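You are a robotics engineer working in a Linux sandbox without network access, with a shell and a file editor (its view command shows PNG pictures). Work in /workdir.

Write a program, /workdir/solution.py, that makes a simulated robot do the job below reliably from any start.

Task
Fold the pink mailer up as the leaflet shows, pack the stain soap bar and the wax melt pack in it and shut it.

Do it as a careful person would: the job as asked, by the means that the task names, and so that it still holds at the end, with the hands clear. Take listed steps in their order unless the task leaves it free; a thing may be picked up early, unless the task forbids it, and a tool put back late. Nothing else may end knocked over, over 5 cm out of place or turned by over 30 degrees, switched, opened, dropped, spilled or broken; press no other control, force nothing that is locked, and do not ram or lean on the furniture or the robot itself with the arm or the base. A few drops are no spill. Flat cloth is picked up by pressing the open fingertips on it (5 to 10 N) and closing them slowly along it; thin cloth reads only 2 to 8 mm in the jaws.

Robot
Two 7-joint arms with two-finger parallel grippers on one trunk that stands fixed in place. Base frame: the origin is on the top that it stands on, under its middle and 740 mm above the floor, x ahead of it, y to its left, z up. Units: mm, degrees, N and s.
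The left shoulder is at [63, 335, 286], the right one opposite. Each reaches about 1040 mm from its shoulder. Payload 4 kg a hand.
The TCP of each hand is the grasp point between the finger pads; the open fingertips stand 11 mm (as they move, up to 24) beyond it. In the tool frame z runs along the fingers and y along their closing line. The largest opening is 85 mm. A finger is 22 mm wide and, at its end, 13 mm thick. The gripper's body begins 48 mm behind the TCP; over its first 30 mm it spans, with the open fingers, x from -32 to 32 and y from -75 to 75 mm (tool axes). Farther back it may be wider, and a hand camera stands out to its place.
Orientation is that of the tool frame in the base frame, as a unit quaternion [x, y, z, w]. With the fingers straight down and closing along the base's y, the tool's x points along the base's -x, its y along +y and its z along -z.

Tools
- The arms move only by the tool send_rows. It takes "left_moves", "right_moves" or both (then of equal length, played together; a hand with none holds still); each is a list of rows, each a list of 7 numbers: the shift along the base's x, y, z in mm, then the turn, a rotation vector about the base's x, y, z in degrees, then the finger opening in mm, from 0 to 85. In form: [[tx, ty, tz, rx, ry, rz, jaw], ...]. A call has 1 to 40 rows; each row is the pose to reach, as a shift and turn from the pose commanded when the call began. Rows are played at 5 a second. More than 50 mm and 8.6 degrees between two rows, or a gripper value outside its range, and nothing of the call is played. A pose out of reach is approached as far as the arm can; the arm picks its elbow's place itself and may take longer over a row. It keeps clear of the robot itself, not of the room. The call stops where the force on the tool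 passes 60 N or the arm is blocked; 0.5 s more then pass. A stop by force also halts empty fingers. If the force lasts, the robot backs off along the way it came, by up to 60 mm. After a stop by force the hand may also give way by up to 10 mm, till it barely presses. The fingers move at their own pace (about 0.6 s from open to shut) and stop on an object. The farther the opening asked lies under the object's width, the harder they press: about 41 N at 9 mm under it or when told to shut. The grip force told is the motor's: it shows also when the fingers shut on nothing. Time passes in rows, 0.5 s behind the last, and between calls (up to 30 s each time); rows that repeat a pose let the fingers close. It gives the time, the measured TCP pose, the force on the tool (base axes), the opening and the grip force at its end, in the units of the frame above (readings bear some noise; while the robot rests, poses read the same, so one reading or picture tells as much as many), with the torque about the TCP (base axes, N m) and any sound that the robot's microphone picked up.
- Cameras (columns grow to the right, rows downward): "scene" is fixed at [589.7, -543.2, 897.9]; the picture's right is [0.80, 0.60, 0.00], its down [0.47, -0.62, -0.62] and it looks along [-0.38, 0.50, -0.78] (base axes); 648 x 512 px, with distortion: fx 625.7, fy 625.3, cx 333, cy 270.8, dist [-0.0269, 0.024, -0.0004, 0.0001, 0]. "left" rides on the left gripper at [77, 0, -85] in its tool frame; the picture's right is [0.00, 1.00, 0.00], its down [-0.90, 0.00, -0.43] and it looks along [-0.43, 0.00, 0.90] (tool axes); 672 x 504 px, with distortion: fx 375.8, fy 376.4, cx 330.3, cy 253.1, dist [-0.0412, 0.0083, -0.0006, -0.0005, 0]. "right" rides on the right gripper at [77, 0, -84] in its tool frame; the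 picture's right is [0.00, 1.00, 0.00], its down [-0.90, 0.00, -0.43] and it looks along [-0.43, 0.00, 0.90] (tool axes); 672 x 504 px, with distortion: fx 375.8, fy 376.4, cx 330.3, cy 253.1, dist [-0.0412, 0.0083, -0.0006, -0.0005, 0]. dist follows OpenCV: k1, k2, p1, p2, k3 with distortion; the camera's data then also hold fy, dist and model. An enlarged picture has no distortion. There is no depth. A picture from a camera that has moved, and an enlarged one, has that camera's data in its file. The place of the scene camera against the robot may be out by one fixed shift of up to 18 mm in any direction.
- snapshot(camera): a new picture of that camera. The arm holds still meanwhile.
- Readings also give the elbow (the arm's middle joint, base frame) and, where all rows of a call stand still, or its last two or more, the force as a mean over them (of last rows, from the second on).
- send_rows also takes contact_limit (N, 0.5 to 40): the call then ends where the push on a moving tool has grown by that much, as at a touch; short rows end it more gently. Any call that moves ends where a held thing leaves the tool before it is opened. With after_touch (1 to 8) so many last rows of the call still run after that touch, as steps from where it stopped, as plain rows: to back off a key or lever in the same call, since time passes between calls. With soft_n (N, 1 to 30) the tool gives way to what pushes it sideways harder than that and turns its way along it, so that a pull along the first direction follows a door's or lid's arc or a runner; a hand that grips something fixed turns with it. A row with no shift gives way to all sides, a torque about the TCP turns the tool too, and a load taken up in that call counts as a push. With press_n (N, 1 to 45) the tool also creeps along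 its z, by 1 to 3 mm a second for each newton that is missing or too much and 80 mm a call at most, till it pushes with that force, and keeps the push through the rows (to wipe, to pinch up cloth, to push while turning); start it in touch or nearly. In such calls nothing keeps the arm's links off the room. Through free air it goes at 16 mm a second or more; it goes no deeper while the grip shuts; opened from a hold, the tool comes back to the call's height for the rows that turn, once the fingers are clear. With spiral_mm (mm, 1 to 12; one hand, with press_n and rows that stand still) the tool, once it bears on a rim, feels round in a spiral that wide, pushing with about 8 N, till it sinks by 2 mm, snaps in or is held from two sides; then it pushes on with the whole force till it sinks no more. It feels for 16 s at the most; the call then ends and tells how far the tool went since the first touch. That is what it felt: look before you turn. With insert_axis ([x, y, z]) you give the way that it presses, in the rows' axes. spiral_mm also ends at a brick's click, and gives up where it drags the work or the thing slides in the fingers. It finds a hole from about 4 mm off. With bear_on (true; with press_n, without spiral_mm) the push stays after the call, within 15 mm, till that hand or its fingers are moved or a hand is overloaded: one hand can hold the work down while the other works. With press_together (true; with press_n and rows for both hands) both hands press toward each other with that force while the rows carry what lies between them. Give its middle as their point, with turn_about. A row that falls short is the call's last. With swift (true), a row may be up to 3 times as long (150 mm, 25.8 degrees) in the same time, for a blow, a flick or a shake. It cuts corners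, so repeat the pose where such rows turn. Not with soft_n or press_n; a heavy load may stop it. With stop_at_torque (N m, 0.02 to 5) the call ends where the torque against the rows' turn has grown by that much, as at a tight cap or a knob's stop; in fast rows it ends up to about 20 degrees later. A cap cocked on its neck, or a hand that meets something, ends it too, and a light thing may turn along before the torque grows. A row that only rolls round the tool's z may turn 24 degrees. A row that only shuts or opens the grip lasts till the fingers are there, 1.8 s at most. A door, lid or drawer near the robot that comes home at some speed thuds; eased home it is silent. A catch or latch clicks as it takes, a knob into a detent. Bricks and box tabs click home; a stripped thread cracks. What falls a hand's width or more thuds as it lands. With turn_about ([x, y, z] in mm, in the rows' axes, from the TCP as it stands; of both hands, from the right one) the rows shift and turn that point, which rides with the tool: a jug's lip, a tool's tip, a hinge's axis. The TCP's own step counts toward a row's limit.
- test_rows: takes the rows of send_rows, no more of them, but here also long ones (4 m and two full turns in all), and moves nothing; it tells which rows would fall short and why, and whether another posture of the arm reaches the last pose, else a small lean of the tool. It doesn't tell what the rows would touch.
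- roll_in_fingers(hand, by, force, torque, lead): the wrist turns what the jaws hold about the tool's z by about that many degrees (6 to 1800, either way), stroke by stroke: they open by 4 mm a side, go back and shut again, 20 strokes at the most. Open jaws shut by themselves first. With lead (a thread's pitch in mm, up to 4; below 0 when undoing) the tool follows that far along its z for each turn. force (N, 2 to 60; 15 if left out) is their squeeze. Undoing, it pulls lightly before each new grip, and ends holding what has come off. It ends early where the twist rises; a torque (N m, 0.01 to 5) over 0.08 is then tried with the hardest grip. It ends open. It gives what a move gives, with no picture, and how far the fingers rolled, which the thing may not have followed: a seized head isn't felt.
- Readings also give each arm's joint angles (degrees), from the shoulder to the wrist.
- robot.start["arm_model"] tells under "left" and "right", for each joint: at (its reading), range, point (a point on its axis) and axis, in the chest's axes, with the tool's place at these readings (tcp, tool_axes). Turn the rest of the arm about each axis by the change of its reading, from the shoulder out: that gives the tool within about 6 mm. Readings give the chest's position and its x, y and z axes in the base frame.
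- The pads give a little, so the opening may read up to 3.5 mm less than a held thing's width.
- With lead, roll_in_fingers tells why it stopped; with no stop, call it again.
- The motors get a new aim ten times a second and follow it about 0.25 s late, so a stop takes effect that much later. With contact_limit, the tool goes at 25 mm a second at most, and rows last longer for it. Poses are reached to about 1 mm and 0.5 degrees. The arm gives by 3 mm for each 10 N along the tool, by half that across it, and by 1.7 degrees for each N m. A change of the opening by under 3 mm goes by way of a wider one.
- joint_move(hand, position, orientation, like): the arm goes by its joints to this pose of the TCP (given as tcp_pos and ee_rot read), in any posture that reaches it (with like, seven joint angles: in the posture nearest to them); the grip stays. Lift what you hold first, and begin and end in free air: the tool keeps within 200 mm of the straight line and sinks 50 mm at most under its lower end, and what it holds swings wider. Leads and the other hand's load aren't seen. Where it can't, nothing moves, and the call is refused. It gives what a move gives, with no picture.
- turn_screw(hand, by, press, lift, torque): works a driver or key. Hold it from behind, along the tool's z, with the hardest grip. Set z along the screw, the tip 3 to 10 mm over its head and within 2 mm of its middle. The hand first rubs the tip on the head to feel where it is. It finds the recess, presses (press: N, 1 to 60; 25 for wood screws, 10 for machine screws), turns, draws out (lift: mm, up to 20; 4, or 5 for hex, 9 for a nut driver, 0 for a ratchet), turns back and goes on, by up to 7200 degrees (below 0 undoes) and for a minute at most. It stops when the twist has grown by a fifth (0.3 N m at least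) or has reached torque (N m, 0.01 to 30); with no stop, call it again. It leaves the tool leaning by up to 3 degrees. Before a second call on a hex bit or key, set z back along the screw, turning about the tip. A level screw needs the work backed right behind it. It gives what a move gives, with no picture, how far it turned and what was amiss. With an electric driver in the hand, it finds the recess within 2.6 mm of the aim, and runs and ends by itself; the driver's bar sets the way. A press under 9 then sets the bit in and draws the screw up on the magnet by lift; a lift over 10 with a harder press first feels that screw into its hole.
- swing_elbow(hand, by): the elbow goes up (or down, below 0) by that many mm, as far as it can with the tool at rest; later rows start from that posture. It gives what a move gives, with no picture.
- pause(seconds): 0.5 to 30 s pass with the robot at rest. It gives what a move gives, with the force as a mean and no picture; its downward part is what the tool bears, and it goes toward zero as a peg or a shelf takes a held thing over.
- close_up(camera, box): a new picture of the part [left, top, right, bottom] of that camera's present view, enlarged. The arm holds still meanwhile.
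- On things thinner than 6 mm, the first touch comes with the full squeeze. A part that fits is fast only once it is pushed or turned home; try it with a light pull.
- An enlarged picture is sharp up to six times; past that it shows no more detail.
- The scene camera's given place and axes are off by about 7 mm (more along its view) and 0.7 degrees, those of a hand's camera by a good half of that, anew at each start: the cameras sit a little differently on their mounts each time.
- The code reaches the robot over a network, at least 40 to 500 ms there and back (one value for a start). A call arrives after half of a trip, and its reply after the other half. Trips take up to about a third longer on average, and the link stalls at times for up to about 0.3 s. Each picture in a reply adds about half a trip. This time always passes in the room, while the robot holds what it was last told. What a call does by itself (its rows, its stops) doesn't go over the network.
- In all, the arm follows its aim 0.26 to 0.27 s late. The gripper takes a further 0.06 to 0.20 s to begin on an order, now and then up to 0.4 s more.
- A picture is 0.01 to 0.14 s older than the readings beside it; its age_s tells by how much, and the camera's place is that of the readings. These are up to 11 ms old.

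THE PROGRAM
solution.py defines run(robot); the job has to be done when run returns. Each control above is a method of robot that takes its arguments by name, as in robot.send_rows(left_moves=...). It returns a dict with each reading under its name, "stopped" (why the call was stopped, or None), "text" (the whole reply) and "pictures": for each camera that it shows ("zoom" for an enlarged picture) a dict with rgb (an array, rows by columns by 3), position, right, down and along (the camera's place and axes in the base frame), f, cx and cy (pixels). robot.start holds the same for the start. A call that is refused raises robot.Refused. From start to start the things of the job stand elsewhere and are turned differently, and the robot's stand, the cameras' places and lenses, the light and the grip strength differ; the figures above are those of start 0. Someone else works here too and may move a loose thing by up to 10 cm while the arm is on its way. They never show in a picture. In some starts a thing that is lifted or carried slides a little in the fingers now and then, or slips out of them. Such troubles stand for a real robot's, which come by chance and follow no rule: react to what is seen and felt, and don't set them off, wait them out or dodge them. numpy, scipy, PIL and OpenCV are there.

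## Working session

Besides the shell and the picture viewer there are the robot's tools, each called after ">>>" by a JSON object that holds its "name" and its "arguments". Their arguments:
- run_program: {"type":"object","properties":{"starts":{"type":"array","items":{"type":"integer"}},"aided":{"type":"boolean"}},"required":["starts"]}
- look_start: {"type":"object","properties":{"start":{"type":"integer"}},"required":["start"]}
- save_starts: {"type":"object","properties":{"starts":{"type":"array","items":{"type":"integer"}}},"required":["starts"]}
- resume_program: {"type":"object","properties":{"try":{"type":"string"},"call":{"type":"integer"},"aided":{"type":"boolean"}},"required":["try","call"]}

Start 0 reads:
clock: 0.0
left_tcp_pos: [542.5, -28.9, 297.3]
left_ee_rot: [0.0, 1.0, 0.0, 0.0]
left_wrist_force: [0.1, -0.7, -1.2]
left_wrist_torque: [0.03, -0.03, -0.01]
left_grip_width: 85.2
left_grasp_force: 0.0
left_joint angles: [32.4, 43.7, -11.4, 44.2, 7.9, 92.7, 139.7]
left_elbow: [306.5, 178.6, 592.2]
right_tcp_pos: [431.0, -529.9, 331.7]
right_ee_rot: [0.0, 1.0, 0.0, 0.0]
right_wrist_force: [0.1, 0.4, -0.6]
right_wrist_torque: [0.03, 0.01, 0.0]
right_grip_width: 85.2
right_grasp_force: 0.2
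right_joint angles: [-0.6, 16.9, 38.4, 85.0, -10.5, 81.7, -140.7]
right_elbow: [189.3, -338.7, 686.9]
chest position: [0.0, -0.2, 286.1]
chest axes: [[1.0, 0.0, 0.0], [0.0, 1.0, 0.0], [0.0, 0.0, 1.0]]
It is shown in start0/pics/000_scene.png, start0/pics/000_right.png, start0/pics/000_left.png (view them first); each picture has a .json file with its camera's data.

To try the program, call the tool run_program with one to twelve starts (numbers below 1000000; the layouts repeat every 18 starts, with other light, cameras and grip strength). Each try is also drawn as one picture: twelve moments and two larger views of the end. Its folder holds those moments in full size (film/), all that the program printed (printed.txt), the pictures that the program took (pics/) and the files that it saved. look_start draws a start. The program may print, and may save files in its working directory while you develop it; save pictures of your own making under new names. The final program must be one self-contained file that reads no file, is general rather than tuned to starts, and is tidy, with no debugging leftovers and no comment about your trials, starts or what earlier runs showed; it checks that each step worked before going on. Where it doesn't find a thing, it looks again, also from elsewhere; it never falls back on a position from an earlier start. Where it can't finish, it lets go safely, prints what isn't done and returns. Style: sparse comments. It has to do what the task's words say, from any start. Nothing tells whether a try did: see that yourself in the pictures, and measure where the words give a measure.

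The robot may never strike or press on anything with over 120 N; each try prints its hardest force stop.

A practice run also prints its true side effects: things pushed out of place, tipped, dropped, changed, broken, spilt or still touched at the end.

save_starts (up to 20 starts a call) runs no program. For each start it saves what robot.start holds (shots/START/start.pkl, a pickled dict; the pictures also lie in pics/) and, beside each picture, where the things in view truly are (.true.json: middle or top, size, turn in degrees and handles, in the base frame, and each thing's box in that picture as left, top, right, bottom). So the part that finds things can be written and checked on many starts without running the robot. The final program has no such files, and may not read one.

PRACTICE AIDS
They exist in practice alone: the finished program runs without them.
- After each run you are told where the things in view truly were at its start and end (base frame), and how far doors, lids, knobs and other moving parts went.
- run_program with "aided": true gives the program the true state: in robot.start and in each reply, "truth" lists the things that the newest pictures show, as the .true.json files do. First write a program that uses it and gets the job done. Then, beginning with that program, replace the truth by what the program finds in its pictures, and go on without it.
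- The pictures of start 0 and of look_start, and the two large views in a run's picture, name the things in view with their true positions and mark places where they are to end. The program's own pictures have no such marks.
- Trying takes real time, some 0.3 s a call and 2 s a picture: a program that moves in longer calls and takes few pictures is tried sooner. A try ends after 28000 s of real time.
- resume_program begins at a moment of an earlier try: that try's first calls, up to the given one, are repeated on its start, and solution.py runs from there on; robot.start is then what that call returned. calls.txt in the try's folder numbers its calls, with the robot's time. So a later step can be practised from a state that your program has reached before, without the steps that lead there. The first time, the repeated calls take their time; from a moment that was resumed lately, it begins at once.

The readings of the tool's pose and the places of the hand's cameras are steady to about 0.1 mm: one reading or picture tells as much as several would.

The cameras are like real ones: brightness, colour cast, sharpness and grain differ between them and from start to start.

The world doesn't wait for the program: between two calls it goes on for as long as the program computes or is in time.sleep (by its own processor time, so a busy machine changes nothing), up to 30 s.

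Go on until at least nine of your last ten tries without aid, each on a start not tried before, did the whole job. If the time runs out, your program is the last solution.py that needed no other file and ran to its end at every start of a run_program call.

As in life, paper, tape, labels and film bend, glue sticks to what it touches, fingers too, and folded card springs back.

```bash
cd /workdir; ls -laR . | head -50; cat start0/pics/*.json; nproc; free -g; python3 -c "import numpy, scipy, cv2; print(numpy.__version__, scipy.__version__, cv2.__version__)"
```

```text
.:
total 16
drwxr-xr-x  4 agent agent 4096 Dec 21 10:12 .
drwxr-xr-x 22 root  root  4096 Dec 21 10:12 ..
drwxr-xr-x  2 agent agent 4096 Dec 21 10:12 pics
drwxr-xr-x  3 agent agent 4096 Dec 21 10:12 start0

./pics:
total 8
drwxr-xr-x 2 agent agent 4096 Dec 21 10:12 .
drwxr-xr-x 4 agent agent 4096 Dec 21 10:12 ..

./start0:
total 12
drwxr-xr-x 3 agent agent 4096 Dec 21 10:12 .
drwxr-xr-x 4 agent agent 4096 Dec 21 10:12 ..
drwxr-xr-x 2 agent agent 4096 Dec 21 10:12 pics

./start0/pics:
total 1164
drwxr-xr-x 2 agent agent   4096 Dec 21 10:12 .
drwxr-xr-x 3 agent agent   4096 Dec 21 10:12 ..
-rw-r--r-- 1 agent agent    269 Jan  1  1970 000_left.json
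-rw-r--r-- 1 agent agent 346138 Jan  1  1970 000_left.png
-rw-r--r-- 1 agent agent    271 Jan  1  1970 000_right.json
-rw-r--r-- 1 agent agent 367545 Jan  1  1970 000_right.png
-rw-r--r-- 1 agent agent    272 Jan  1  1970 000_scene.json
-rw-r--r-- 1 agent agent 454306 Jan  1  1970 000_scene.png
{"position": [465.8, -29.8, 381.5], "right": [-0.0002, 1.0, 0.0017], "down": [0.9028, -0.0005, 0.43], "along": [0.43, 0.0016, -0.9028], "f": 375.8, "cx": 330.3, "cy": 253.1, "fy": 376.4, "dist": [-0.0412, 0.0083, -0.0006, -0.0005, 0], "model": "radial", "age_s": 0.017}{"position": [354.6, -530.2, 417.2], "right": [-0.0, 1.0, 0.0015], "down": [0.9027, -0.0006, 0.4303], "along": [0.4303, 0.0014, -0.9027], "f": 375.8, "cx": 330.3, "cy": 253.1, "fy": 376.4, "dist": [-0.0412, 0.0083, -0.0006, -0.0005, 0], "model": "radial", "age_s": 0.023}{"position": [589.7, -543.2, 897.9], "right": [0.7986, 0.6019, 0.0], "down": [0.4707, -0.6246, -0.6231], "along": [-0.375, 0.4976, -0.7821], "f": 625.7, "cx": 333.0, "cy": 270.8, "fy": 625.3, "dist": [-0.0269, 0.024, -0.0004, 0.0001, 0], "model": "radial", "age_s": 0.065}2
               total        used        free      shared  buff/cache   available
Mem:               3           0           3           0           0           3
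Swap:              0           0           0
2.3.5 1.16.1 4.12.0
```

View /workdir/start0/pics/000_scene.png

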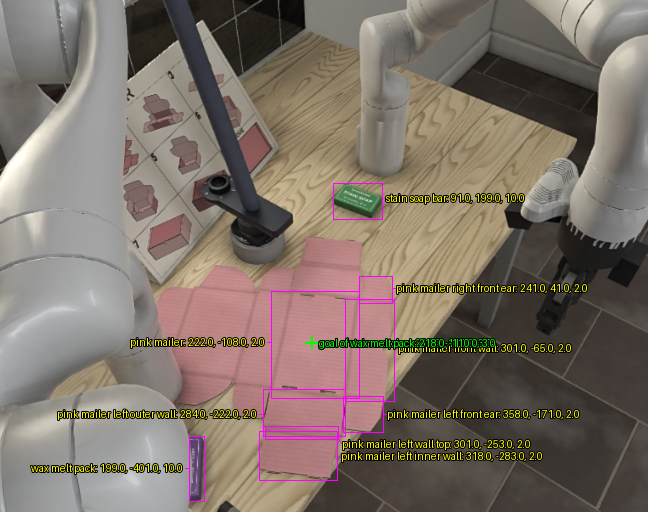

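View /workdir/start0/pics/000_left.png

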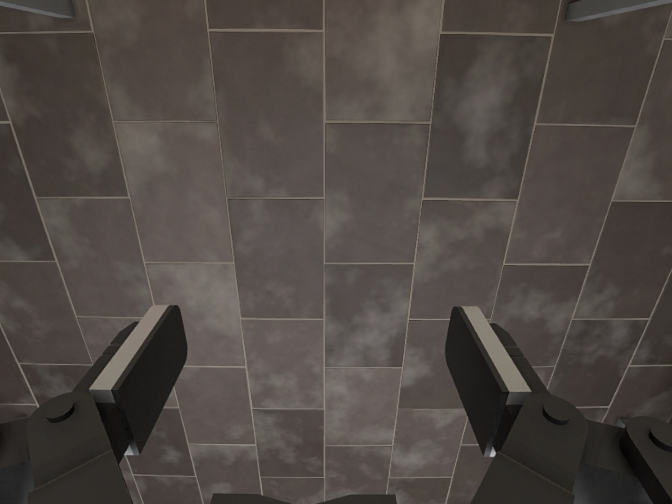

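View /workdir/start0/pics/000_right.png

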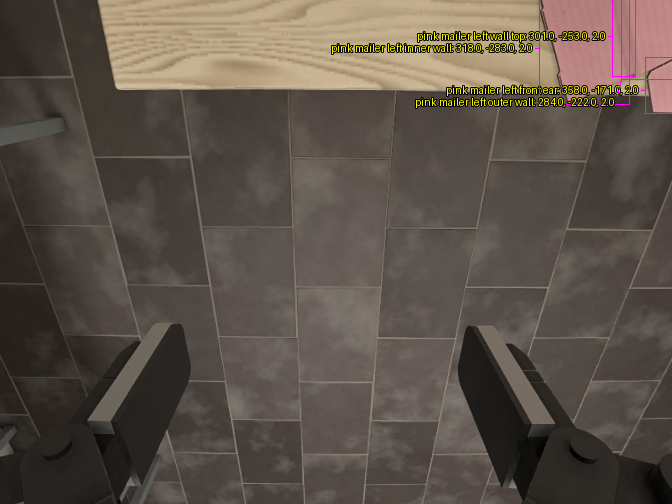

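>>> {"name": "save_starts", "arguments": {"starts": [0,1,2,3,4,5,6,7,8,9,10,11,12,13,14,15,16,17]}}

```text
shots/0: start.pkl, pics/000_scene.true.json, pics/000_right.true.json, pics/000_left.true.json
shots/1: start.pkl, pics/000_scene.true.json, pics/000_right.true.json, pics/000_left.true.json
shots/2: start.pkl, pics/000_scene.true.json, pics/000_right.true.json, pics/000_left.true.json
shots/3: start.pkl, pics/000_scene.true.json, pics/000_right.true.json, pics/000_left.true.json
shots/4: start.pkl, pics/000_scene.true.json, pics/000_right.true.json, pics/000_left.true.json
shots/5: start.pkl, pics/000_scene.true.json, pics/000_right.true.json, pics/000_left.true.json
shots/6: start.pkl, pics/000_scene.true.json, pics/000_right.true.json, pics/000_left.true.json
shots/7: start.pkl, pics/000_scene.true.json, pics/000_right.true.json, pics/000_left.true.json
shots/8: start.pkl, pics/000_scene.true.json, pics/000_right.true.json, pics/000_left.true.json
shots/9: start.pkl, pics/000_scene.true.json, pics/000_right.true.json, pics/000_left.true.json
shots/10: start.pkl, pics/000_scene.true.json, pics/000_right.true.json, pics/000_left.true.json
shots/11: start.pkl, pics/000_scene.true.json, pics/000_right.true.json, pics/000_left.true.json
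shots/12: start.pkl, pics/000_scene.true.json, pics/000_right.true.json, pics/000_left.true.json
shots/13: start.pkl, pics/000_scene.true.json, pics/000_right.true.json, pics/000_left.true.json
shots/14: start.pkl, pics/000_scene.true.json, pics/000_right.true.json, pics/000_left.true.json
shots/15: start.pkl, pics/000_scene.true.json, pics/000_right.true.json, pics/000_left.true.json
shots/16: start.pkl, pics/000_scene.true.json, pics/000_right.true.json, pics/000_left.true.json
shots/17: start.pkl, pics/000_scene.true.json, pics/000_right.true.json, pics/000_left.true.json
```

>>> {"name": "look_start", "arguments": {"start": 1}}

```text
clock: 0.0
left_tcp_pos: [374.3, -37.0, 337.6]
left_ee_rot: [0.0, 1.0, 0.0, 0.0]
left_wrist_force: [0.1, 0.5, 0.0]
left_wrist_torque: [0.0, 0.02, 0.01]
left_grip_width: 85.1
left_grasp_force: 0.0
left_joint angles: [48.3, 23.8, -1.5, 70.5, 0.6, 85.7, 130.3]
left_elbow: [179.7, 208.4, 671.6]
right_tcp_pos: [425.8, -460.4, 261.1]
right_ee_rot: [0.0, 1.0, 0.0, 0.0]
right_wrist_force: [-0.5, 0.3, 0.6]
right_wrist_torque: [-0.02, 0.0, 0.03]
right_grip_width: 85.2
right_grasp_force: 0.1
right_joint angles: [9.3, 15.1, 37.1, 100.5, -9.8, 67.6, -149.5]
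right_elbow: [174.7, -316.0, 695.9]
chest position: [-0.1, -0.1, 286.0]
chest axes: [[1.0, -0.0004, 0.0], [0.0004, 1.0, 0.0], [0.0, 0.0, 1.0]]
pictures: runs/002_start1/pics/000_scene.png, runs/002_start1/pics/000_right.png, runs/002_start1/pics/000_left.png
```

```bash
cd /workdir; ls shots/0 shots/0/pics; cat shots/0/pics/000_scene.true.json; echo; cat shots/0/pics/000_right.true.json; python3 -c "
import pickle
d=pickle.load(open('shots/0/start.pkl','rb'))
for k,v in d.items():
    if k!='pictures': print(k, v)
print({k:{a:(b if a!='rgb' else b.shape) for a,b in v.items()} for k,v in d['pictures'].items()})
"
```

```text
shots/0:
pics
start.pkl

shots/0/pics:
000_left.json
000_left.png
000_left.true.json
000_right.json
000_right.png
000_right.true.json
000_scene.json
000_scene.png
000_scene.true.json
{"time_s": 0.0, "things": [{"name": "pink mailer", "centre": [222.0, -108.0, 2.0], "size": [196.0, 118.0, 3.0], "yaw": 119.0, "tilt": 0, "foot_top_z": [0.0, 3.0], "box": [271, 291, 359, 398]}, {"name": "stain soap bar", "centre": [91.0, 199.0, 10.0], "size": [85.0, 50.0, 19.0], "yaw": 8.0, "tilt": 0, "foot_top_z": [0.0, 19.0], "box": [333, 183, 382, 219]}, {"name": "pink mailer inside", "top": [218.0, -110.0, 3.0], "size": [152.0, 91.0], "yaw": 119.0}, {"name": "wax melt pack", "centre": [199.0, -401.0, 10.0], "size": [90.0, 50.0, 20.0], "yaw": 131.0, "tilt": 0, "foot_top_z": [0.0, 20.0], "box": [189, 436, 204, 501]}, {"name": "pink mailer left front ear", "centre": [358.0, -171.0, 2.0], "handles": [[365.0, -191.0, 2.0]], "moves": "turns", "axis": [-0.88, -0.48, 0.0], "pivot": [347.0, -147.0, 2.0], "now": -0.0, "shut_open": [90.0, 0.0], "box": [343, 396, 383, 432]}, {"name": "pink mailer front wall", "centre": [301.0, -65.0, 2.0], "moves": "turns", "axis": [0.48, -0.88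, 0.0], "pivot": [273.0, -80.0, 2.0], "now": 0.0, "shut_open": [90.0, 0.0], "box": [345, 299, 394, 401]}, {"name": "pink mailer left inner wall", "centre": [318.0, -283.0, 2.0], "handles": [[329.0, -303.0, 2.0]], "moves": "turns", "axis": [-0.88, -0.48, 0.0], "pivot": [303.0, -255.0, 2.0], "now": 0.0, "shut_open": [90.0, 0.0], "box": [259, 431, 337, 480]}, {"name": "pink mailer right front ear", "centre": [241.0, 41.0, 2.0], "handles": [[228.0, 57.0, 2.0]], "moves": "turns", "axis": [0.88, 0.48, 0.0], "pivot": [256.0, 19.0, 2.0], "now": -0.0, "shut_open": [90.0, 0.0], "box": [359, 276, 392, 303]}, {"name": "pink mailer left outer wall", "centre": [284.0, -222.0, 2.0], "moves": "turns", "axis": [-0.88, -0.48, 0.0], "pivot": [269.0, -194.0, 2.0], "now": -0.0, "shut_open": [90.0, 0.0], "box": [263, 389, 345, 436]}, {"name": "pink mailer left wall top", "centre": [301.0, -253.0, 2.0], "moves": "turns", "axis": [-0.88, -0.48, 0.0], "pivot": [299.0, -249.0, 2.0], "now": 0.0, "shut_open": [90.0, 0.0], "box": [265, 426, 338, 439]}]}
{"time_s": 0.0, "things": [{"name": "pink mailer", "centre": [222.0, -108.0, 2.0], "size": [196.0, 118.0, 3.0], "yaw": 119.0, "tilt": 0, "foot_top_z": [0.0, 3.0]}, {"name": "stain soap bar", "centre": [91.0, 199.0, 10.0], "size": [85.0, 50.0, 19.0], "yaw": 8.0, "tilt": 0, "foot_top_z": [0.0, 19.0]}, {"name": "pink mailer inside", "top": [218.0, -110.0, 3.0], "size": [152.0, 91.0], "yaw": 119.0}, {"name": "wax melt pack", "centre": [199.0, -401.0, 10.0], "size": [90.0, 50.0, 20.0], "yaw": 131.0, "tilt": 0, "foot_top_z": [0.0, 20.0]}, {"name": "pink mailer left front ear", "centre": [358.0, -171.0, 2.0], "handles": [[365.0, -191.0, 2.0]], "moves": "turns", "axis": [-0.88, -0.48, 0.0], "pivot": [347.0, -147.0, 2.0], "now": -0.0, "shut_open": [90.0, 0.0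], "box": [645, 57, 678, 113]}, {"name": "pink mailer front wall", "centre": [301.0, -65.0, 2.0], "moves": "turns", "axis": [0.48, -0.88, 0.0], "pivot": [273.0, -80.0, 2.0], "now": 0.0, "shut_open": [90.0, 0.0]}, {"name": "pink mailer left inner wall", "centre": [318.0, -283.0, 2.0], "handles": [[329.0, -303.0, 2.0]], "moves": "turns", "axis": [-0.88, -0.48, 0.0], "pivot": [303.0, -255.0, 2.0], "now": 0.0, "shut_open": [90.0, 0.0], "box": [539, -11, 629, 104]}, {"name": "pink mailer right front ear", "centre": [241.0, 41.0, 2.0], "handles": [[228.0, 57.0, 2.0]], "moves": "turns", "axis": [0.88, 0.48, 0.0], "pivot": [256.0, 19.0, 2.0], "now": -0.0, "shut_open": [90.0, 0.0]}, {"name": "pink mailer left outer wall", "centre": [284.0, -222.0, 2.0], "moves": "turns", "axis": [-0.88, -0.48, 0.0], "pivot": [269.0, -194.0, 2.0], "now": -0.0, "shut_open": [90.0, 0.0], "box": [621, -9, 678, 79]}, {"name": "pink mailer left wall top", "centre": [301.0, -253.0, 2.0], "moves": "turns", "axis": [-0.88, -0.48, 0.0], "pivot": [299.0, -249.0, 2.0], "now": 0.0, "shut_open": [90.0, 0.0], "box": [612, -9, 635, 76]}]}stopped None
text clock: 0.0
left_tcp_pos: [542.5, -28.9, 297.3]
left_ee_rot: [0.0, 1.0, 0.0, 0.0]
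left_wrist_force: [0.1, -0.7, -1.2]
left_wrist_torque: [0.03, -0.03, -0.01]
left_grip_width: 85.2
left_grasp_force: 0.0
left_joint angles: [32.4, 43.7, -11.4, 44.2, 7.9, 92.7, 139.7]
left_elbow: [306.5, 178.6, 592.2]
right_tcp_pos: [431.0, -529.9, 331.7]
right_ee_rot: [0.0, 1.0, 0.0, 0.0]
right_wrist_force: [0.1, 0.4, -0.6]
right_wrist_torque: [0.03, 0.01, 0.0]
right_grip_width: 85.2
right_grasp_force: 0.2
right_joint angles: [-0.6, 16.9, 38.4, 85.0, -10.5, 81.7, -140.7]
right_elbow: [189.3, -338.7, 686.9]
chest position: [0.0, -0.2, 286.1]
chest axes: [[1.0, 0.0, 0.0], [0.0, 1.0, 0.0], [0.0, 0.0, 1.0]]
clock 0.0
left_tcp_pos [542.5, -28.9, 297.3]
left_ee_rot [0.0, 1.0, 0.0, 0.0]
left_wrist_force [0.1, -0.7, -1.2]
left_wrist_torque [0.03, -0.03, -0.01]
left_grip_width 85.2
left_grasp_force 0.0
left_joint angles [32.4, 43.7, -11.4, 44.2, 7.9, 92.7, 139.7]
left_elbow [306.5, 178.6, 592.2]
right_tcp_pos [431.0, -529.9, 331.7]
right_ee_rot [0.0, 1.0, 0.0, 0.0]
right_wrist_force [0.1, 0.4, -0.6]
right_wrist_torque [0.03, 0.01, 0.0]
right_grip_width 85.2
right_grasp_force 0.2
right_joint angles [-0.6, 16.9, 38.4, 85.0, -10.5, 81.7, -140.7]
right_elbow [189.3, -338.7, 686.9]
chest position [0.0, -0.2, 286.1]
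chest axes [[1.0, 0.0, 0.0], [0.0, 1.0, 0.0], [0.0, 0.0, 1.0]]
arm_model {'left': {'at': [32.4, 43.69, -11.4, 44.16, 7.85, 92.7, 139.68], 'range': [[-175.0, 175.0], [-126.0, 126.0], [-175.0, 175.0], [2.0, 145.0], [-175.0, 175.0], [-117.0, 117.0], [-175.0, 175.0]], 'point': [[60.0, 330.0, -128.3], [62.9, 334.5, 0.0], [189.0, 262.1, 152.2], [307.6, 179.4, 305.2], [462.2, 39.9, 315.8], [542.7, -28.7, 320.8], [542.6, -28.8, 153.4]], 'axis': [[0.0, 0.0, -1.0], [0.5358, 0.8443, 0.0], [0.5832, -0.3701, 0.7231], [0.6459, 0.7511, -0.1365], [0.7616, -0.6464, 0.047], [0.6471, 0.7624, 0.0], [-0.0001, 0.0, -1.0]], 'slides': [False, False, False, False, False, False, False], 'tcp': [542.6, -28.8, 11.3], 'tool_axes': [[-1.0, 0.0, 0.0001], [0.0, 1.0, 0.0], [-0.0001, 0.0, -1.0]]}, 'right': {'at': [-0.58, 16.92, 38.43, 84.98, -10.54, 81.75, -140.69], 'range': [[-175.0, 175.0], [-126.0, 126.0], [-175.0, 175.0], [2.0, 145.0], [-175.0, 175.0], [-117.0, 117.0], [-175.0, 175.0]], 'point': [[60.0, -330.0, -128.3], [59.9, -335.4, 0.0], [121.1, -342.4, 201.3], [186.2, -338.0, 401.4], [349.6, -463.8, 370.4], [430.8, -530.1, 355.2], [431.0, -529.9, 187.8]], 'axis': [[0.0, 0.0, 1.0], [0.0102, 0.9999, 0.0], [-0.291, 0.003, -0.9567], [0.6026, 0.7773, -0.1809], [-0.7657, 0.627, 0.1434], [0.6336, 0.7737, 0.0001], [-0.0002, 0.0, 1.0]], 'slides': [False, False, False, False, False, False, False], 'tcp': [431.0, -529.9, 45.7], 'tool_axes': [[-1.0, 0.0, -0.0002], [0.0, 1.0, 0.0], [0.0002, 0.0, -1.0]]}}
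{'scene': {'position': array([ 589.7, -543.2,  897.9]), 'right': array([0.7986, 0.6019, 0.    ]), 'down': array([ 0.4707, -0.6246, -0.6231]), 'along': array([-0.375 ,  0.4976, -0.7821]), 'f': 625.7, 'cx': 333.0, 'cy': 270.8, 'fy': 625.3, 'dist': array([-0.0269,  0.024 , -0.0004,  0.0001,  0.    ]), 'model': 'radial', 'age_s': 0.065, 'rgb': (512, 648, 3)}, 'right': {'position': array([ 354.6, -530.2,  417.2]), 'right': array([-0.    ,  1.    ,  0.0015]), 'down': array([ 9.027e-01, -6.000e-04,  4.303e-01]), 'along': array([ 0.4303,  0.0014, -0.9027]), 'f': 375.8, 'cx': 330.3, 'cy': 253.1, 'fy': 376.4, 'dist': array([-0.0412,  0.0083, -0.0006, -0.0005,  0.    ]), 'model': 'radial', 'age_s': 0.023, 'rgb': (504, 672, 3)}, 'left': {'position': array([465.8, -29.8, 381.5]), 'right': array([-2.0e-04,  1.0e+00,  1.7e-03]), 'down': array([ 9.028e-01, -5.000e-04,  4.300e-01]), 'along': array([ 0.43  ,  0.0016, -0.9028]), 'f': 375.8, 'cx': 330.3, 'cy': 253.1, 'fy': 376.4, 'dist': array([-0.0412,  0.0083, -0.0006, -0.0005,  0.    ]), 'model': 'radial', 'age_s': 0.017, 'rgb': (504, 672, 3)}}
```

```bash
cd /workdir; python3 -c "
from PIL import Image
for k in range(2):
    W=Image.new('RGB',(648*3,512*3))
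    for i in range(9):
        W.paste(Image.open(f'shots/{k*9+i}/pics/000_scene.png'),((i%3)*648,(i//3)*512))
    W.save(f'pics/m{k}.png')
"
```

```text
(no output)
```

View /workdir/pics/m0.png

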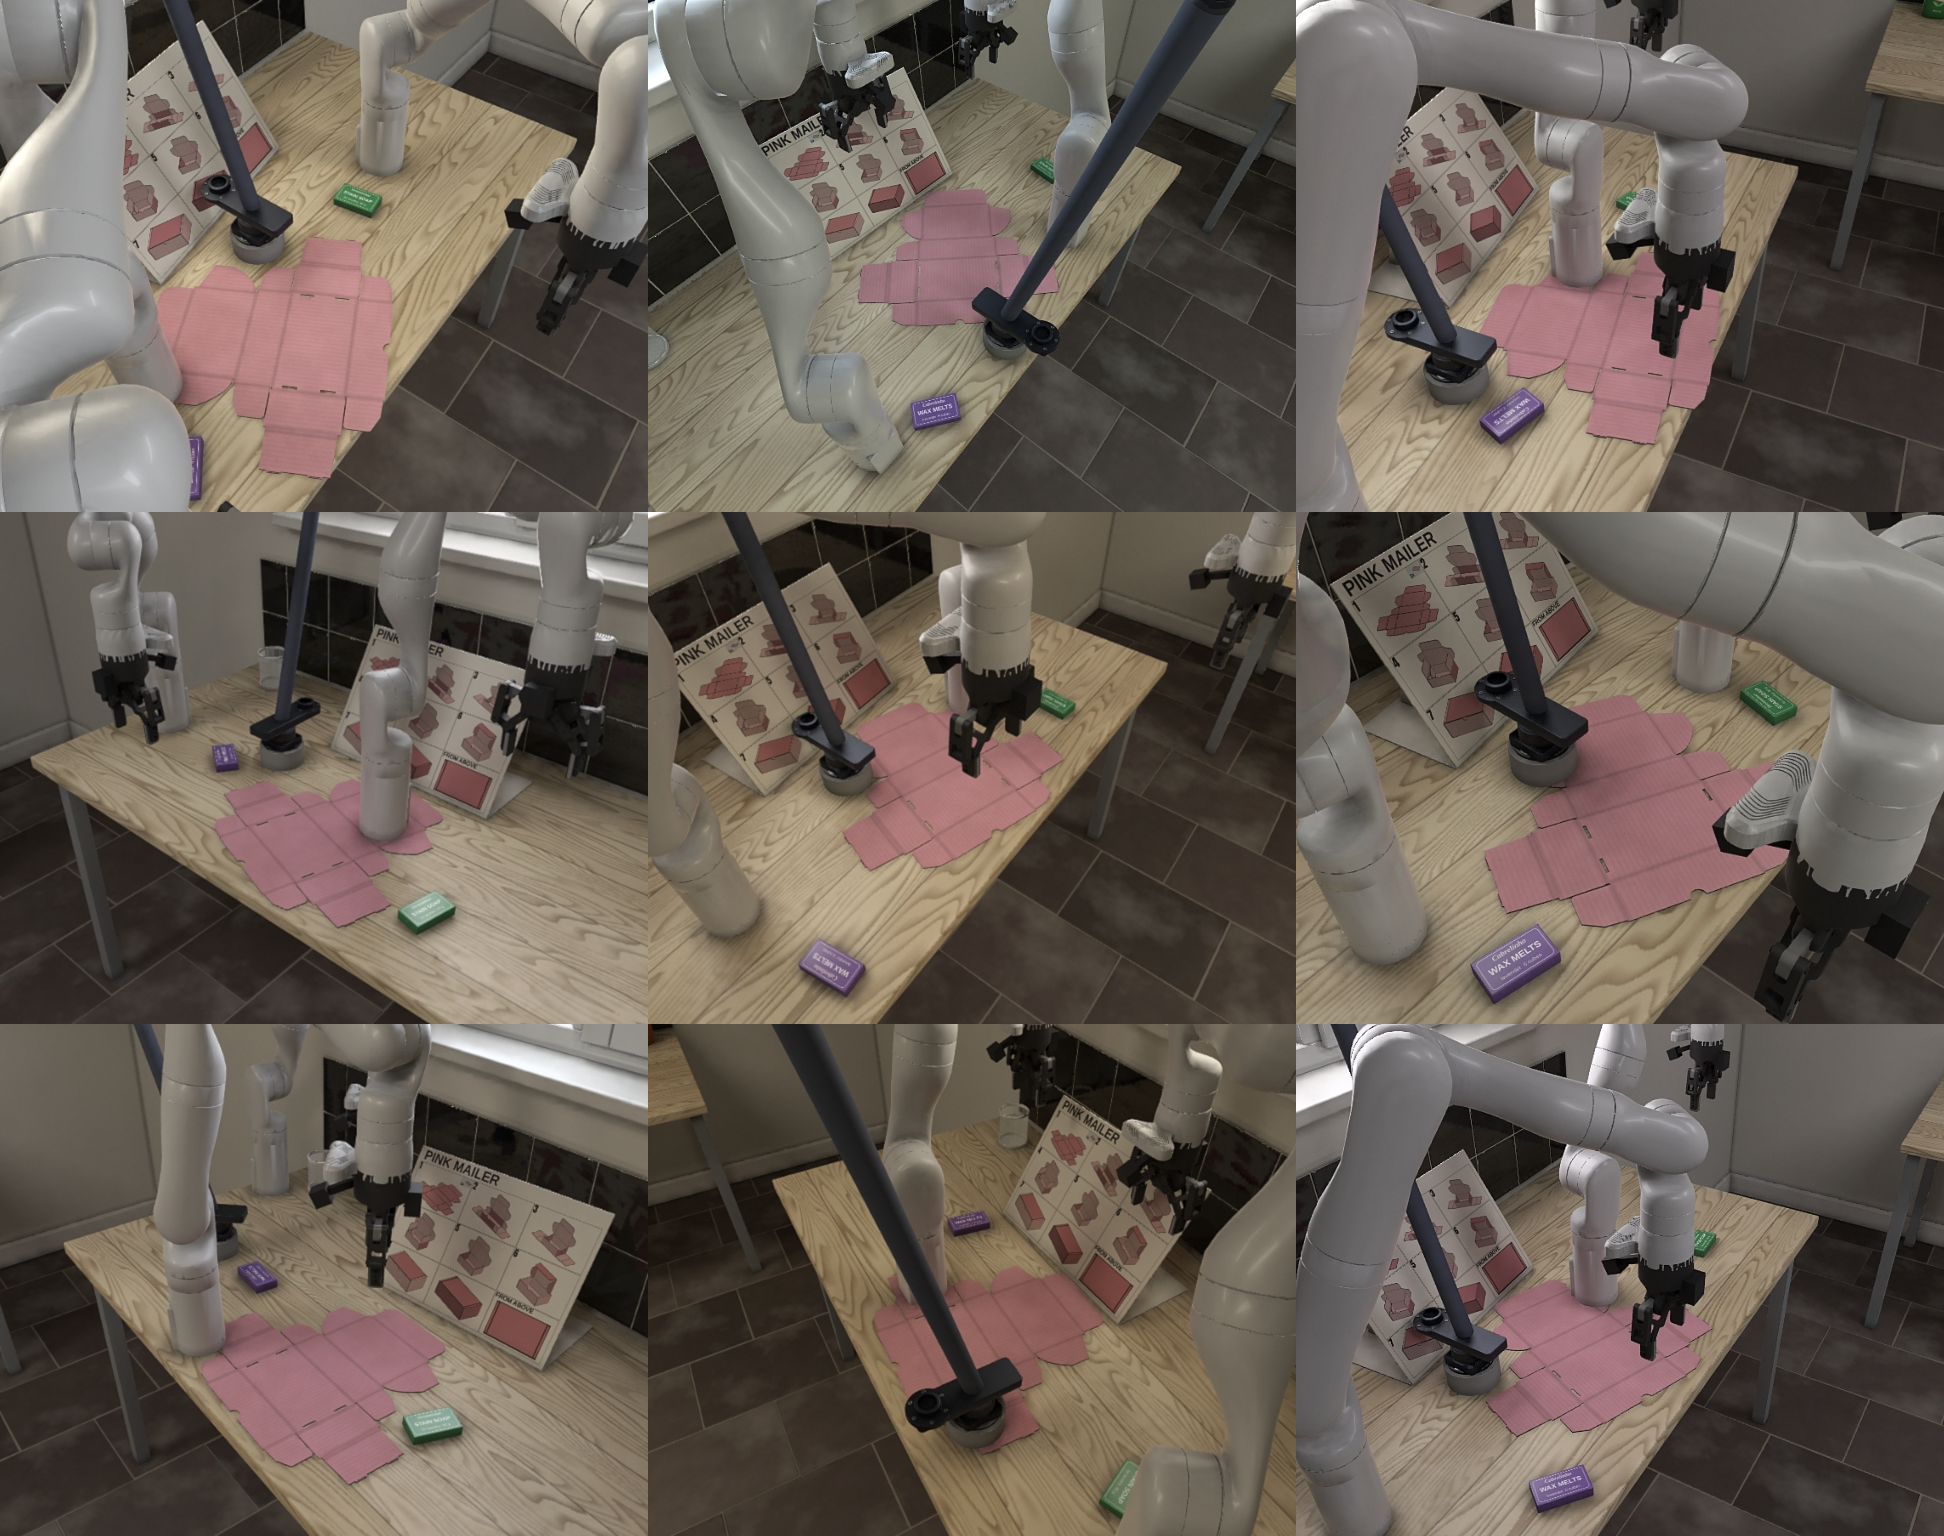

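View /workdir/pics/m1.png

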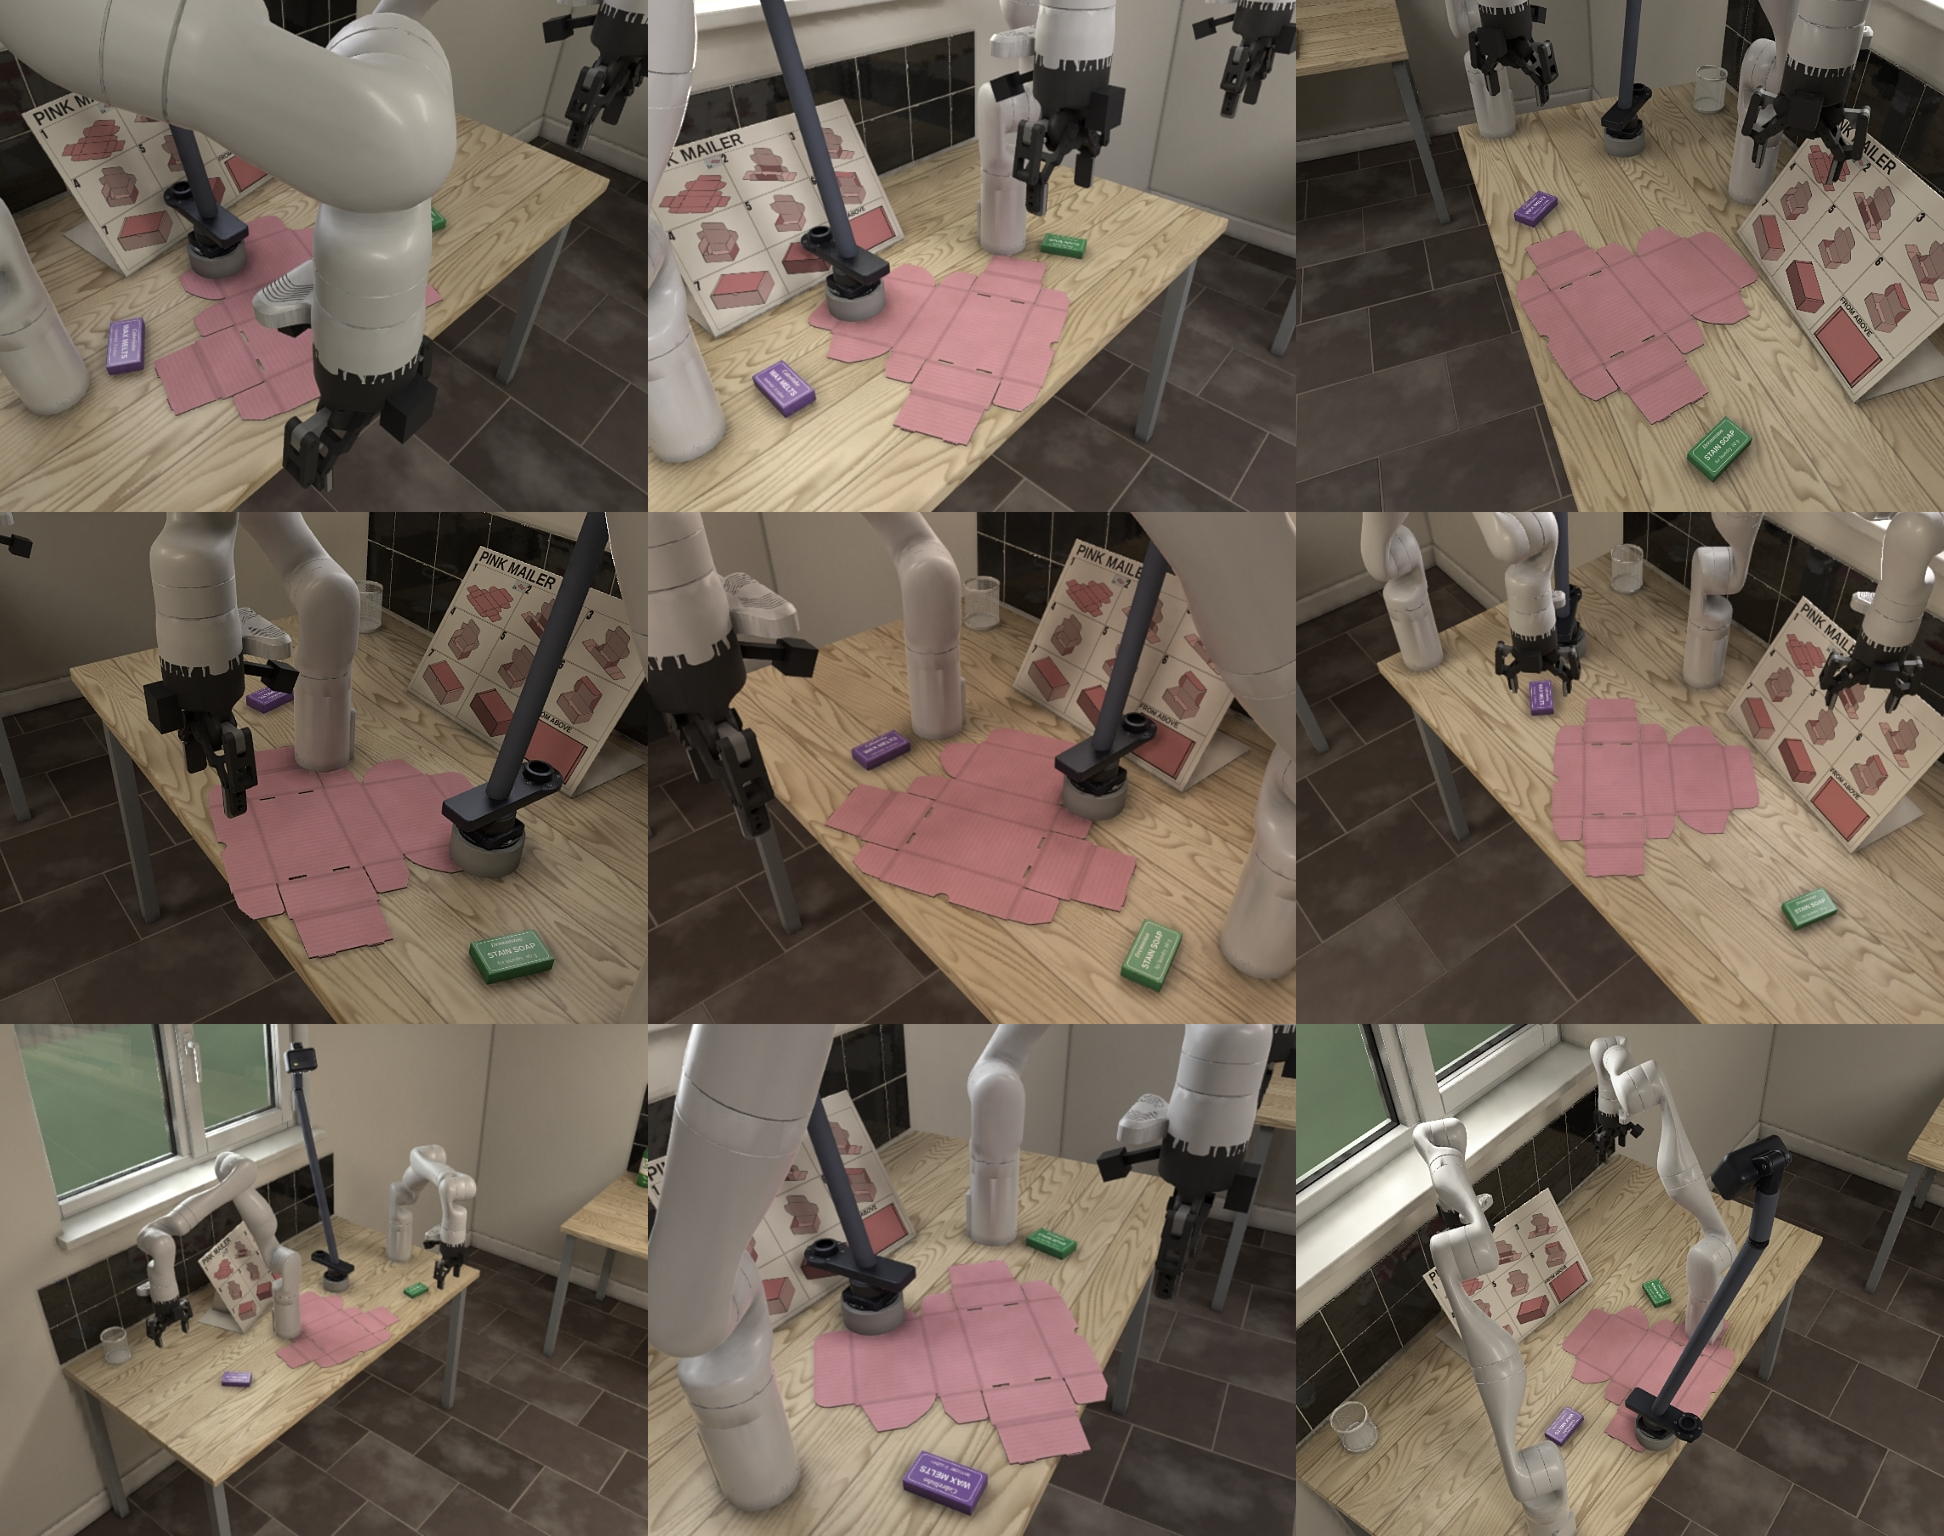

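```bash
cd /workdir; python3 -c "
import json,pickle,numpy as np
for s in range(18):
    t=json.load(open(f'shots/{s}/pics/000_scene.true.json'))['things']
    d=pickle.load(open(f'shots/{s}/start.pkl','rb'))
    print('---',s, d['left_tcp_pos'],d['right_tcp_pos'],d['left_ee_rot'], 'cam',d['pictures']['scene']['position'], d['arm_model']['left']['point'][0],d['arm_model']['right']['point'][0], d['chest position'])
    for x in t:
        if 'moves' not in x: print('   ',x['name'],x.get('centre',x.get('top')),x['size'],x['yaw'])
names={}
for s in range(18):
  for c in ['scene','left','right']:
    for x in json.load(open(f'shots/{s}/pics/000_{c}.true.json'))['things']:
        names.setdefault(x['name'],set()).add(s)
for k,v in names.items(): print(k,sorted(v))
"
```

```text
--- 0 [542.5, -28.9, 297.3] [431.0, -529.9, 331.7] [0.0, 1.0, 0.0, 0.0] cam [ 589.7 -543.2  897.9] [60.0, 330.0, -128.3] [60.0, -330.0, -128.3] [0.0, -0.2, 286.1]
    pink mailer [222.0, -108.0, 2.0] [196.0, 118.0, 3.0] 119.0
    stain soap bar [91.0, 199.0, 10.0] [85.0, 50.0, 19.0] 8.0
    pink mailer inside [218.0, -110.0, 3.0] [152.0, 91.0] 119.0
    wax melt pack [199.0, -401.0, 10.0] [90.0, 50.0, 20.0] 131.0
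--- 1 [374.3, -37.0, 337.6] [425.8, -460.4, 261.1] [0.0, 1.0, 0.0, 0.0] cam [-241.9  385.   872.9] [60.0, 330.0, -128.3] [60.0, -330.0, -128.3] [-0.1, -0.1, 286.0]
    pink mailer [183.0, -58.0, 2.0] [196.0, 118.0, 3.0] -138.0
    stain soap bar [220.0, -491.0, 10.0] [85.0, 50.0, 19.0] 170.0
    pink mailer inside [185.0, -61.0, 3.0] [152.0, 91.0] -138.0
    wax melt pack [11.0, 214.0, 10.0] [90.0, 50.0, 20.0] -128.0
    leaflet [537.0, -120.0, 133.0] [420.0, 193.0, 265.0] -95.0
--- 2 [62.0, 676.5, 315.3] [376.0, 3.3, 276.1] [0.0, 1.0, 0.0, 0.0] cam [ 563.  -592.   874.3] [60.0, 330.0, -128.3] [60.0, -330.0, -128.3] [0.1, 0.2, 285.8]
    pink mailer [246.0, 224.0, 2.0] [196.0, 118.0, 3.0] 102.0
    stain soap bar [81.0, 579.0, 10.0] [85.0, 50.0, 19.0] 163.0
    pink mailer inside [242.0, 223.0, 3.0] [152.0, 91.0] 102.0
    wax melt pack [122.0, -31.0, 10.0] [90.0, 50.0, 20.0] -111.0
--- 3 [172.7, 660.6, 336.7] [375.7, 20.5, 239.1] [0.0, 1.0, 0.0, 0.0] cam [964.6 969.2 798.5] [60.0, 330.0, -128.3] [60.0, -330.0, -128.3] [-0.2, -0.2, 285.6]
    pink mailer [207.0, 242.0, 2.0] [196.0, 118.0, 3.0] 71.0
    stain soap bar [213.0, 535.0, 10.0] [85.0, 50.0, 19.0] 166.0
    pink mailer inside [203.0, 243.0, 3.0] [152.0, 91.0] 71.0
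    wax melt pack [90.0, -93.0, 10.0] [90.0, 50.0, 20.0] -126.0
--- 4 [534.6, 432.2, 288.6] [375.0, -29.9, 332.9] [0.0, 1.0, 0.0, 0.0] cam [ 655.4 -440.1  809.5] [60.0, 330.0, -128.3] [60.0, -330.0, -128.3] [-0.1, 0.0, 285.9]
    pink mailer [209.0, 98.0, 2.0] [196.0, 118.0, 3.0] 72.0
    stain soap bar [224.0, 435.0, 10.0] [85.0, 50.0, 19.0] 175.0
    pink mailer inside [205.0, 99.0, 3.0] [152.0, 91.0] 72.0
    wax melt pack [269.0, -300.0, 10.0] [90.0, 50.0, 20.0] -173.0
--- 5 [426.9, 170.6, 325.5] [506.1, -198.2, 233.0] [0.0, 1.0, 0.0, 0.0] cam [ 581.9 -511.1  714.6] [60.0, 330.0, -128.3] [60.0, -330.0, -128.3] [0.1, 0.1, 285.8]
    pink mailer [212.0, 4.0, 2.0] [196.0, 118.0, 3.0] 62.0
    stain soap bar [188.0, 330.0, 10.0] [85.0, 50.0, 19.0] 162.0
    pink mailer inside [208.0, 6.0, 3.0] [152.0, 91.0] 62.0
    wax melt pack [214.0, -266.0, 10.0] [90.0, 50.0, 20.0] 76.0
--- 6 [372.7, -50.5, 241.3] [396.3, -485.9, 303.5] [0.0, 1.0, 0.0, 0.0] cam [  438.  -1322.6   823.2] [60.0, 330.0, -128.3] [60.0, -330.0, -128.3] [0.1, -0.0, 285.7]
    pink mailer [258.0, -431.0, 2.0] [196.0, 118.0, 3.0] -47.0
    stain soap bar [497.0, -502.0, 10.0] [85.0, 50.0, 19.0] 24.0
    pink mailer inside [261.0, -429.0, 3.0] [152.0, 91.0] -47.0
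    wax melt pack [120.0, -111.0, 10.0] [90.0, 50.0, 20.0] 130.0
    leaflet [583.0, -130.0, 133.0] [420.0, 193.0, 265.0] -38.0
--- 7 [395.7, 486.4, 287.6] [371.6, 57.3, 264.7] [0.0, 1.0, 0.0, 0.0] cam [-232.  -441.7  811.5] [60.0, 330.0, -128.3] [60.0, -330.0, -128.3] [-0.2, -0.3, 285.8]
    pink mailer [45.0, 167.0, 2.0] [196.0, 118.0, 3.0] -93.0
    stain soap bar [143.0, -221.0, 10.0] [85.0, 50.0, 19.0] -158.0
    wax melt pack [239.0, 470.0, 10.0] [90.0, 50.0, 20.0] -9.0
    leaflet [435.0, 266.0, 133.0] [420.0, 193.0, 265.0] -88.0
    pen pot [530.0, 750.0, 49.0] [80.0, 80.0, 98.0] -82.0
--- 8 [69.6, 805.5, 278.0] [374.9, 30.8, 238.4] [0.0, 1.0, 0.0, 0.0] cam [ 727.3 -664.3  894. ] [60.0, 330.0, -128.3] [60.0, -330.0, -128.3] [0.2, 0.2, 285.7]
    pink mailer [192.0, 155.0, 2.0] [196.0, 118.0, 3.0] 69.0
    stain soap bar [170.0, 616.0, 10.0] [85.0, 50.0, 19.0] 94.0
    pink mailer inside [189.0, 156.0, 3.0] [152.0, 91.0] 69.0
    wax melt pack [290.0, -133.0, 10.0] [90.0, 50.0, 20.0] 52.0
--- 9 [450.8, 303.8, 330.2] [513.8, -177.7, 242.1] [-0.001, 1.0, 0.0, 0.001] cam [ 685.3 -379.8  686.3] [60.0, 330.0, -128.3] [60.0, -330.0, -128.3] [0.1, 0.1, 286.0]
    pink mailer [229.0, 4.0, 2.0] [196.0, 118.0, 3.0] 75.0
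    stain soap bar [178.0, 354.0, 10.0] [85.0, 50.0, 19.0] -17.0
    wax melt pack [69.0, -220.0, 10.0] [90.0, 50.0, 20.0] -32.0
--- 10 [412.4, 472.3, 333.0] [374.2, 38.5, 327.6] [0.0, 1.0, 0.0, 0.0] cam [ 681.2 -453.9  600.9] [60.0, 330.0, -128.3] [60.0, -330.0, -128.3] [0.0, 0.1, 285.9]
    pink mailer [214.0, 93.0, 2.0] [196.0, 118.0, 3.0] 112.0
    stain soap bar [166.0, 394.0, 10.0] [85.0, 50.0, 19.0] -157.0
    pink mailer inside [210.0, 92.0, 3.0] [152.0, 91.0] 112.0
    wax melt pack [89.0, -202.0, 10.0] [90.0, 50.0, 20.0] -3.0
--- 11 [440.2, 446.7, 338.4] [375.5, -18.7, 314.4] [0.0, 1.0, 0.0, 0.0] cam [1089.8  492.3  743.7] [60.0, 330.0, -128.3] [60.0, -330.0, -128.3] [-0.0, 0.0, 285.7]
    pink mailer [505.0, 193.0, 2.0] [196.0, 118.0, 3.0] 56.0
    stain soap bar [678.0, 457.0, 10.0] [85.0, 50.0, 19.0] 158.0
    pink mailer inside [502.0, 195.0, 3.0] [152.0, 91.0] 56.0
    wax melt pack [310.0, -65.0, 10.0] [90.0, 50.0, 20.0] 175.0
    leaflet [300.0, 555.0, 133.0] [420.0, 193.0, 265.0] 42.0
--- 12 [372.3, -54.2, 235.1] [487.9, -609.7, 240.0] [0.0, 1.0, 0.0, 0.0] cam [598.7 495.3 642.2] [60.0, 330.0, -128.3] [60.0, -330.0, -128.3] [-0.0, -0.1, 285.9]
    pink mailer [192.0, -179.0, 2.0] [196.0, 118.0, 3.0] 73.0
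    stain soap bar [110.0, 158.0, 10.0] [85.0, 50.0, 19.0] 162.0
    pink mailer inside [189.0, -178.0, 3.0] [152.0, 91.0] 73.0
    wax melt pack [33.0, -548.0, 10.0] [90.0, 50.0, 20.0] 13.0
--- 13 [541.7, 41.2, 338.0] [467.2, -277.8, 232.0] [0.0, 1.0, 0.0, 0.0] cam [651.1 504.2 683.2] [60.0, 330.0, -128.3] [60.0, -330.0, -128.3] [-0.1, 0.1, 285.9]
    pink mailer [203.0, -50.0, 2.0] [196.0, 118.0, 3.0] 117.0
    stain soap bar [173.0, 252.0, 10.0] [85.0, 50.0, 19.0] -160.0
    pink mailer inside [200.0, -52.0, 3.0] [152.0, 91.0] 117.0
    wax melt pack [187.0, -324.0, 10.0] [90.0, 50.0, 20.0] -180.0
--- 14 [457.1, 555.9, 329.3] [375.8, 19.9, 238.7] [0.0, 1.0, 0.0, 0.0] cam [1273.3  248.5 1109.2] [60.0, 330.0, -128.3] [60.0, -330.0, -128.3] [-0.0, 0.1, 285.9]
    pink mailer [385.0, 150.0, 2.0] [196.0, 118.0, 3.0] 6.0
    stain soap bar [656.0, 527.0, 10.0] [85.0, 50.0, 19.0] 117.0
    pink mailer inside [385.0, 154.0, 3.0] [152.0, 91.0] 6.0
    wax melt pack [176.0, -29.0, 10.0] [90.0, 50.0, 20.0] 12.0
    leaflet [302.0, 579.0, 133.0] [420.0, 193.0, 265.0] 34.0
--- 15 [536.8, -84.2, 289.0] [64.5, -800.9, 257.2] [0.0, 1.0, 0.0, 0.0] cam [ 1453.8 -1699.3  1447.7] [60.0, 330.0, -128.3] [60.0, -330.0, -128.3] [-0.1, 0.2, 285.9]
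    pink mailer [216.0, -235.0, 2.0] [196.0, 118.0, 3.0] 76.0
    stain soap bar [263.0, 157.0, 10.0] [85.0, 50.0, 19.0] 77.0
    pink mailer inside [212.0, -234.0, 3.0] [152.0, 91.0] 76.0
    wax melt pack [119.0, -629.0, 10.0] [90.0, 50.0, 20.0] -144.0
    pen pot [-280.0, -800.0, 49.0] [80.0, 80.0, 98.0] 98.0
--- 16 [469.6, 273.6, 305.7] [456.0, -61.1, 270.1] [0.0, 1.0, 0.0, 0.0] cam [ 524.1 -643.1  625.2] [60.0, 330.0, -128.3] [60.0, -330.0, -128.3] [-0.1, -0.2, 285.8]
    pink mailer [221.0, 38.0, 2.0] [196.0, 118.0, 3.0] 129.0
    stain soap bar [181.0, 335.0, 10.0] [85.0, 50.0, 19.0] -14.0
    pink mailer inside [218.0, 35.0, 3.0] [152.0, 91.0] 129.0
    wax melt pack [267.0, -240.0, 10.0] [90.0, 50.0, 20.0] -178.0
--- 17 [542.9, -18.5, 314.4] [517.2, -587.7, 242.5] [0.0, 1.0, 0.0, 0.0] cam [-402.5  727.3 1445.3] [60.0, 330.0, -128.3] [60.0, -330.0, -128.3] [-0.1, 0.1, 285.8]
    pink mailer [56.0, -164.0, 2.0] [196.0, 118.0, 3.0] -89.0
    stain soap bar [229.0, -372.0, 10.0] [85.0, 50.0, 19.0] 148.0
    pink mailer inside [60.0, -164.0, 3.0] [152.0, 91.0] -89.0
    wax melt pack [190.0, 110.0, 10.0] [90.0, 50.0, 20.0] 89.0
    leaflet [528.0, -122.0, 133.0] [420.0, 193.0, 265.0] -97.0
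pink mailer [0, 1, 2, 3, 4, 5, 6, 7, 8, 9, 10, 11, 12, 13, 14, 15, 16, 17]
stain soap bar [0, 1, 2, 3, 4, 5, 6, 7, 8, 9, 10, 11, 12, 13, 14, 15, 16, 17]
pink mailer inside [0, 1, 2, 3, 4, 5, 6, 8, 10, 11, 12, 13, 14, 15, 16, 17]
wax melt pack [0, 1, 2, 3, 4, 5, 6, 7, 8, 9, 10, 11, 12, 13, 14, 15, 16, 17]
pink mailer left front ear [0, 1, 2, 3, 4, 5, 8, 9, 10, 11, 12, 13, 14, 16]
pink mailer front wall [0, 1, 2, 3, 4, 5, 8, 9, 10, 12, 13, 14, 15, 16]
pink mailer left inner wall [0, 1, 2, 3, 4, 8, 9, 10, 11, 13, 14, 16]
pink mailer right front ear [0, 3, 4, 5, 6, 8, 9, 10, 12, 14, 15, 16]
pink mailer left outer wall [0, 1, 2, 3, 4, 5, 8, 9, 10, 11, 12, 13, 14, 16]
pink mailer left wall top [0, 1, 2, 3, 4, 5, 8, 9, 10, 11, 12, 13, 14, 16]
leaflet [1, 6, 7, 11, 14, 17]
pink mailer tuck flap [1, 6, 7, 11, 17]
pink mailer left back ear [1, 2, 3, 4, 6, 7, 8, 10, 11, 13, 14, 16]
pink mailer left lid wing [1, 2, 6, 7, 10, 13, 16, 17]
pink mailer back wall [1, 2, 3, 4, 6, 7, 8, 10, 12, 14, 16]
pink mailer lid [1, 6, 7, 11, 12]
pink mailer right lid wing [1, 3, 6, 7, 11, 12]
pink mailer right inner wall [2, 3, 4, 5, 6, 7, 8, 9, 11, 12, 14, 15]
pink mailer right back ear [3, 5, 6, 7, 8, 11, 12]
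pink mailer right wall top [3, 4, 5, 6, 7, 8, 9, 10, 11, 12, 14, 15]
pink mailer right outer wall [4, 5, 6, 7, 8, 9, 10, 12, 14, 15]
pen pot [7, 15]
```

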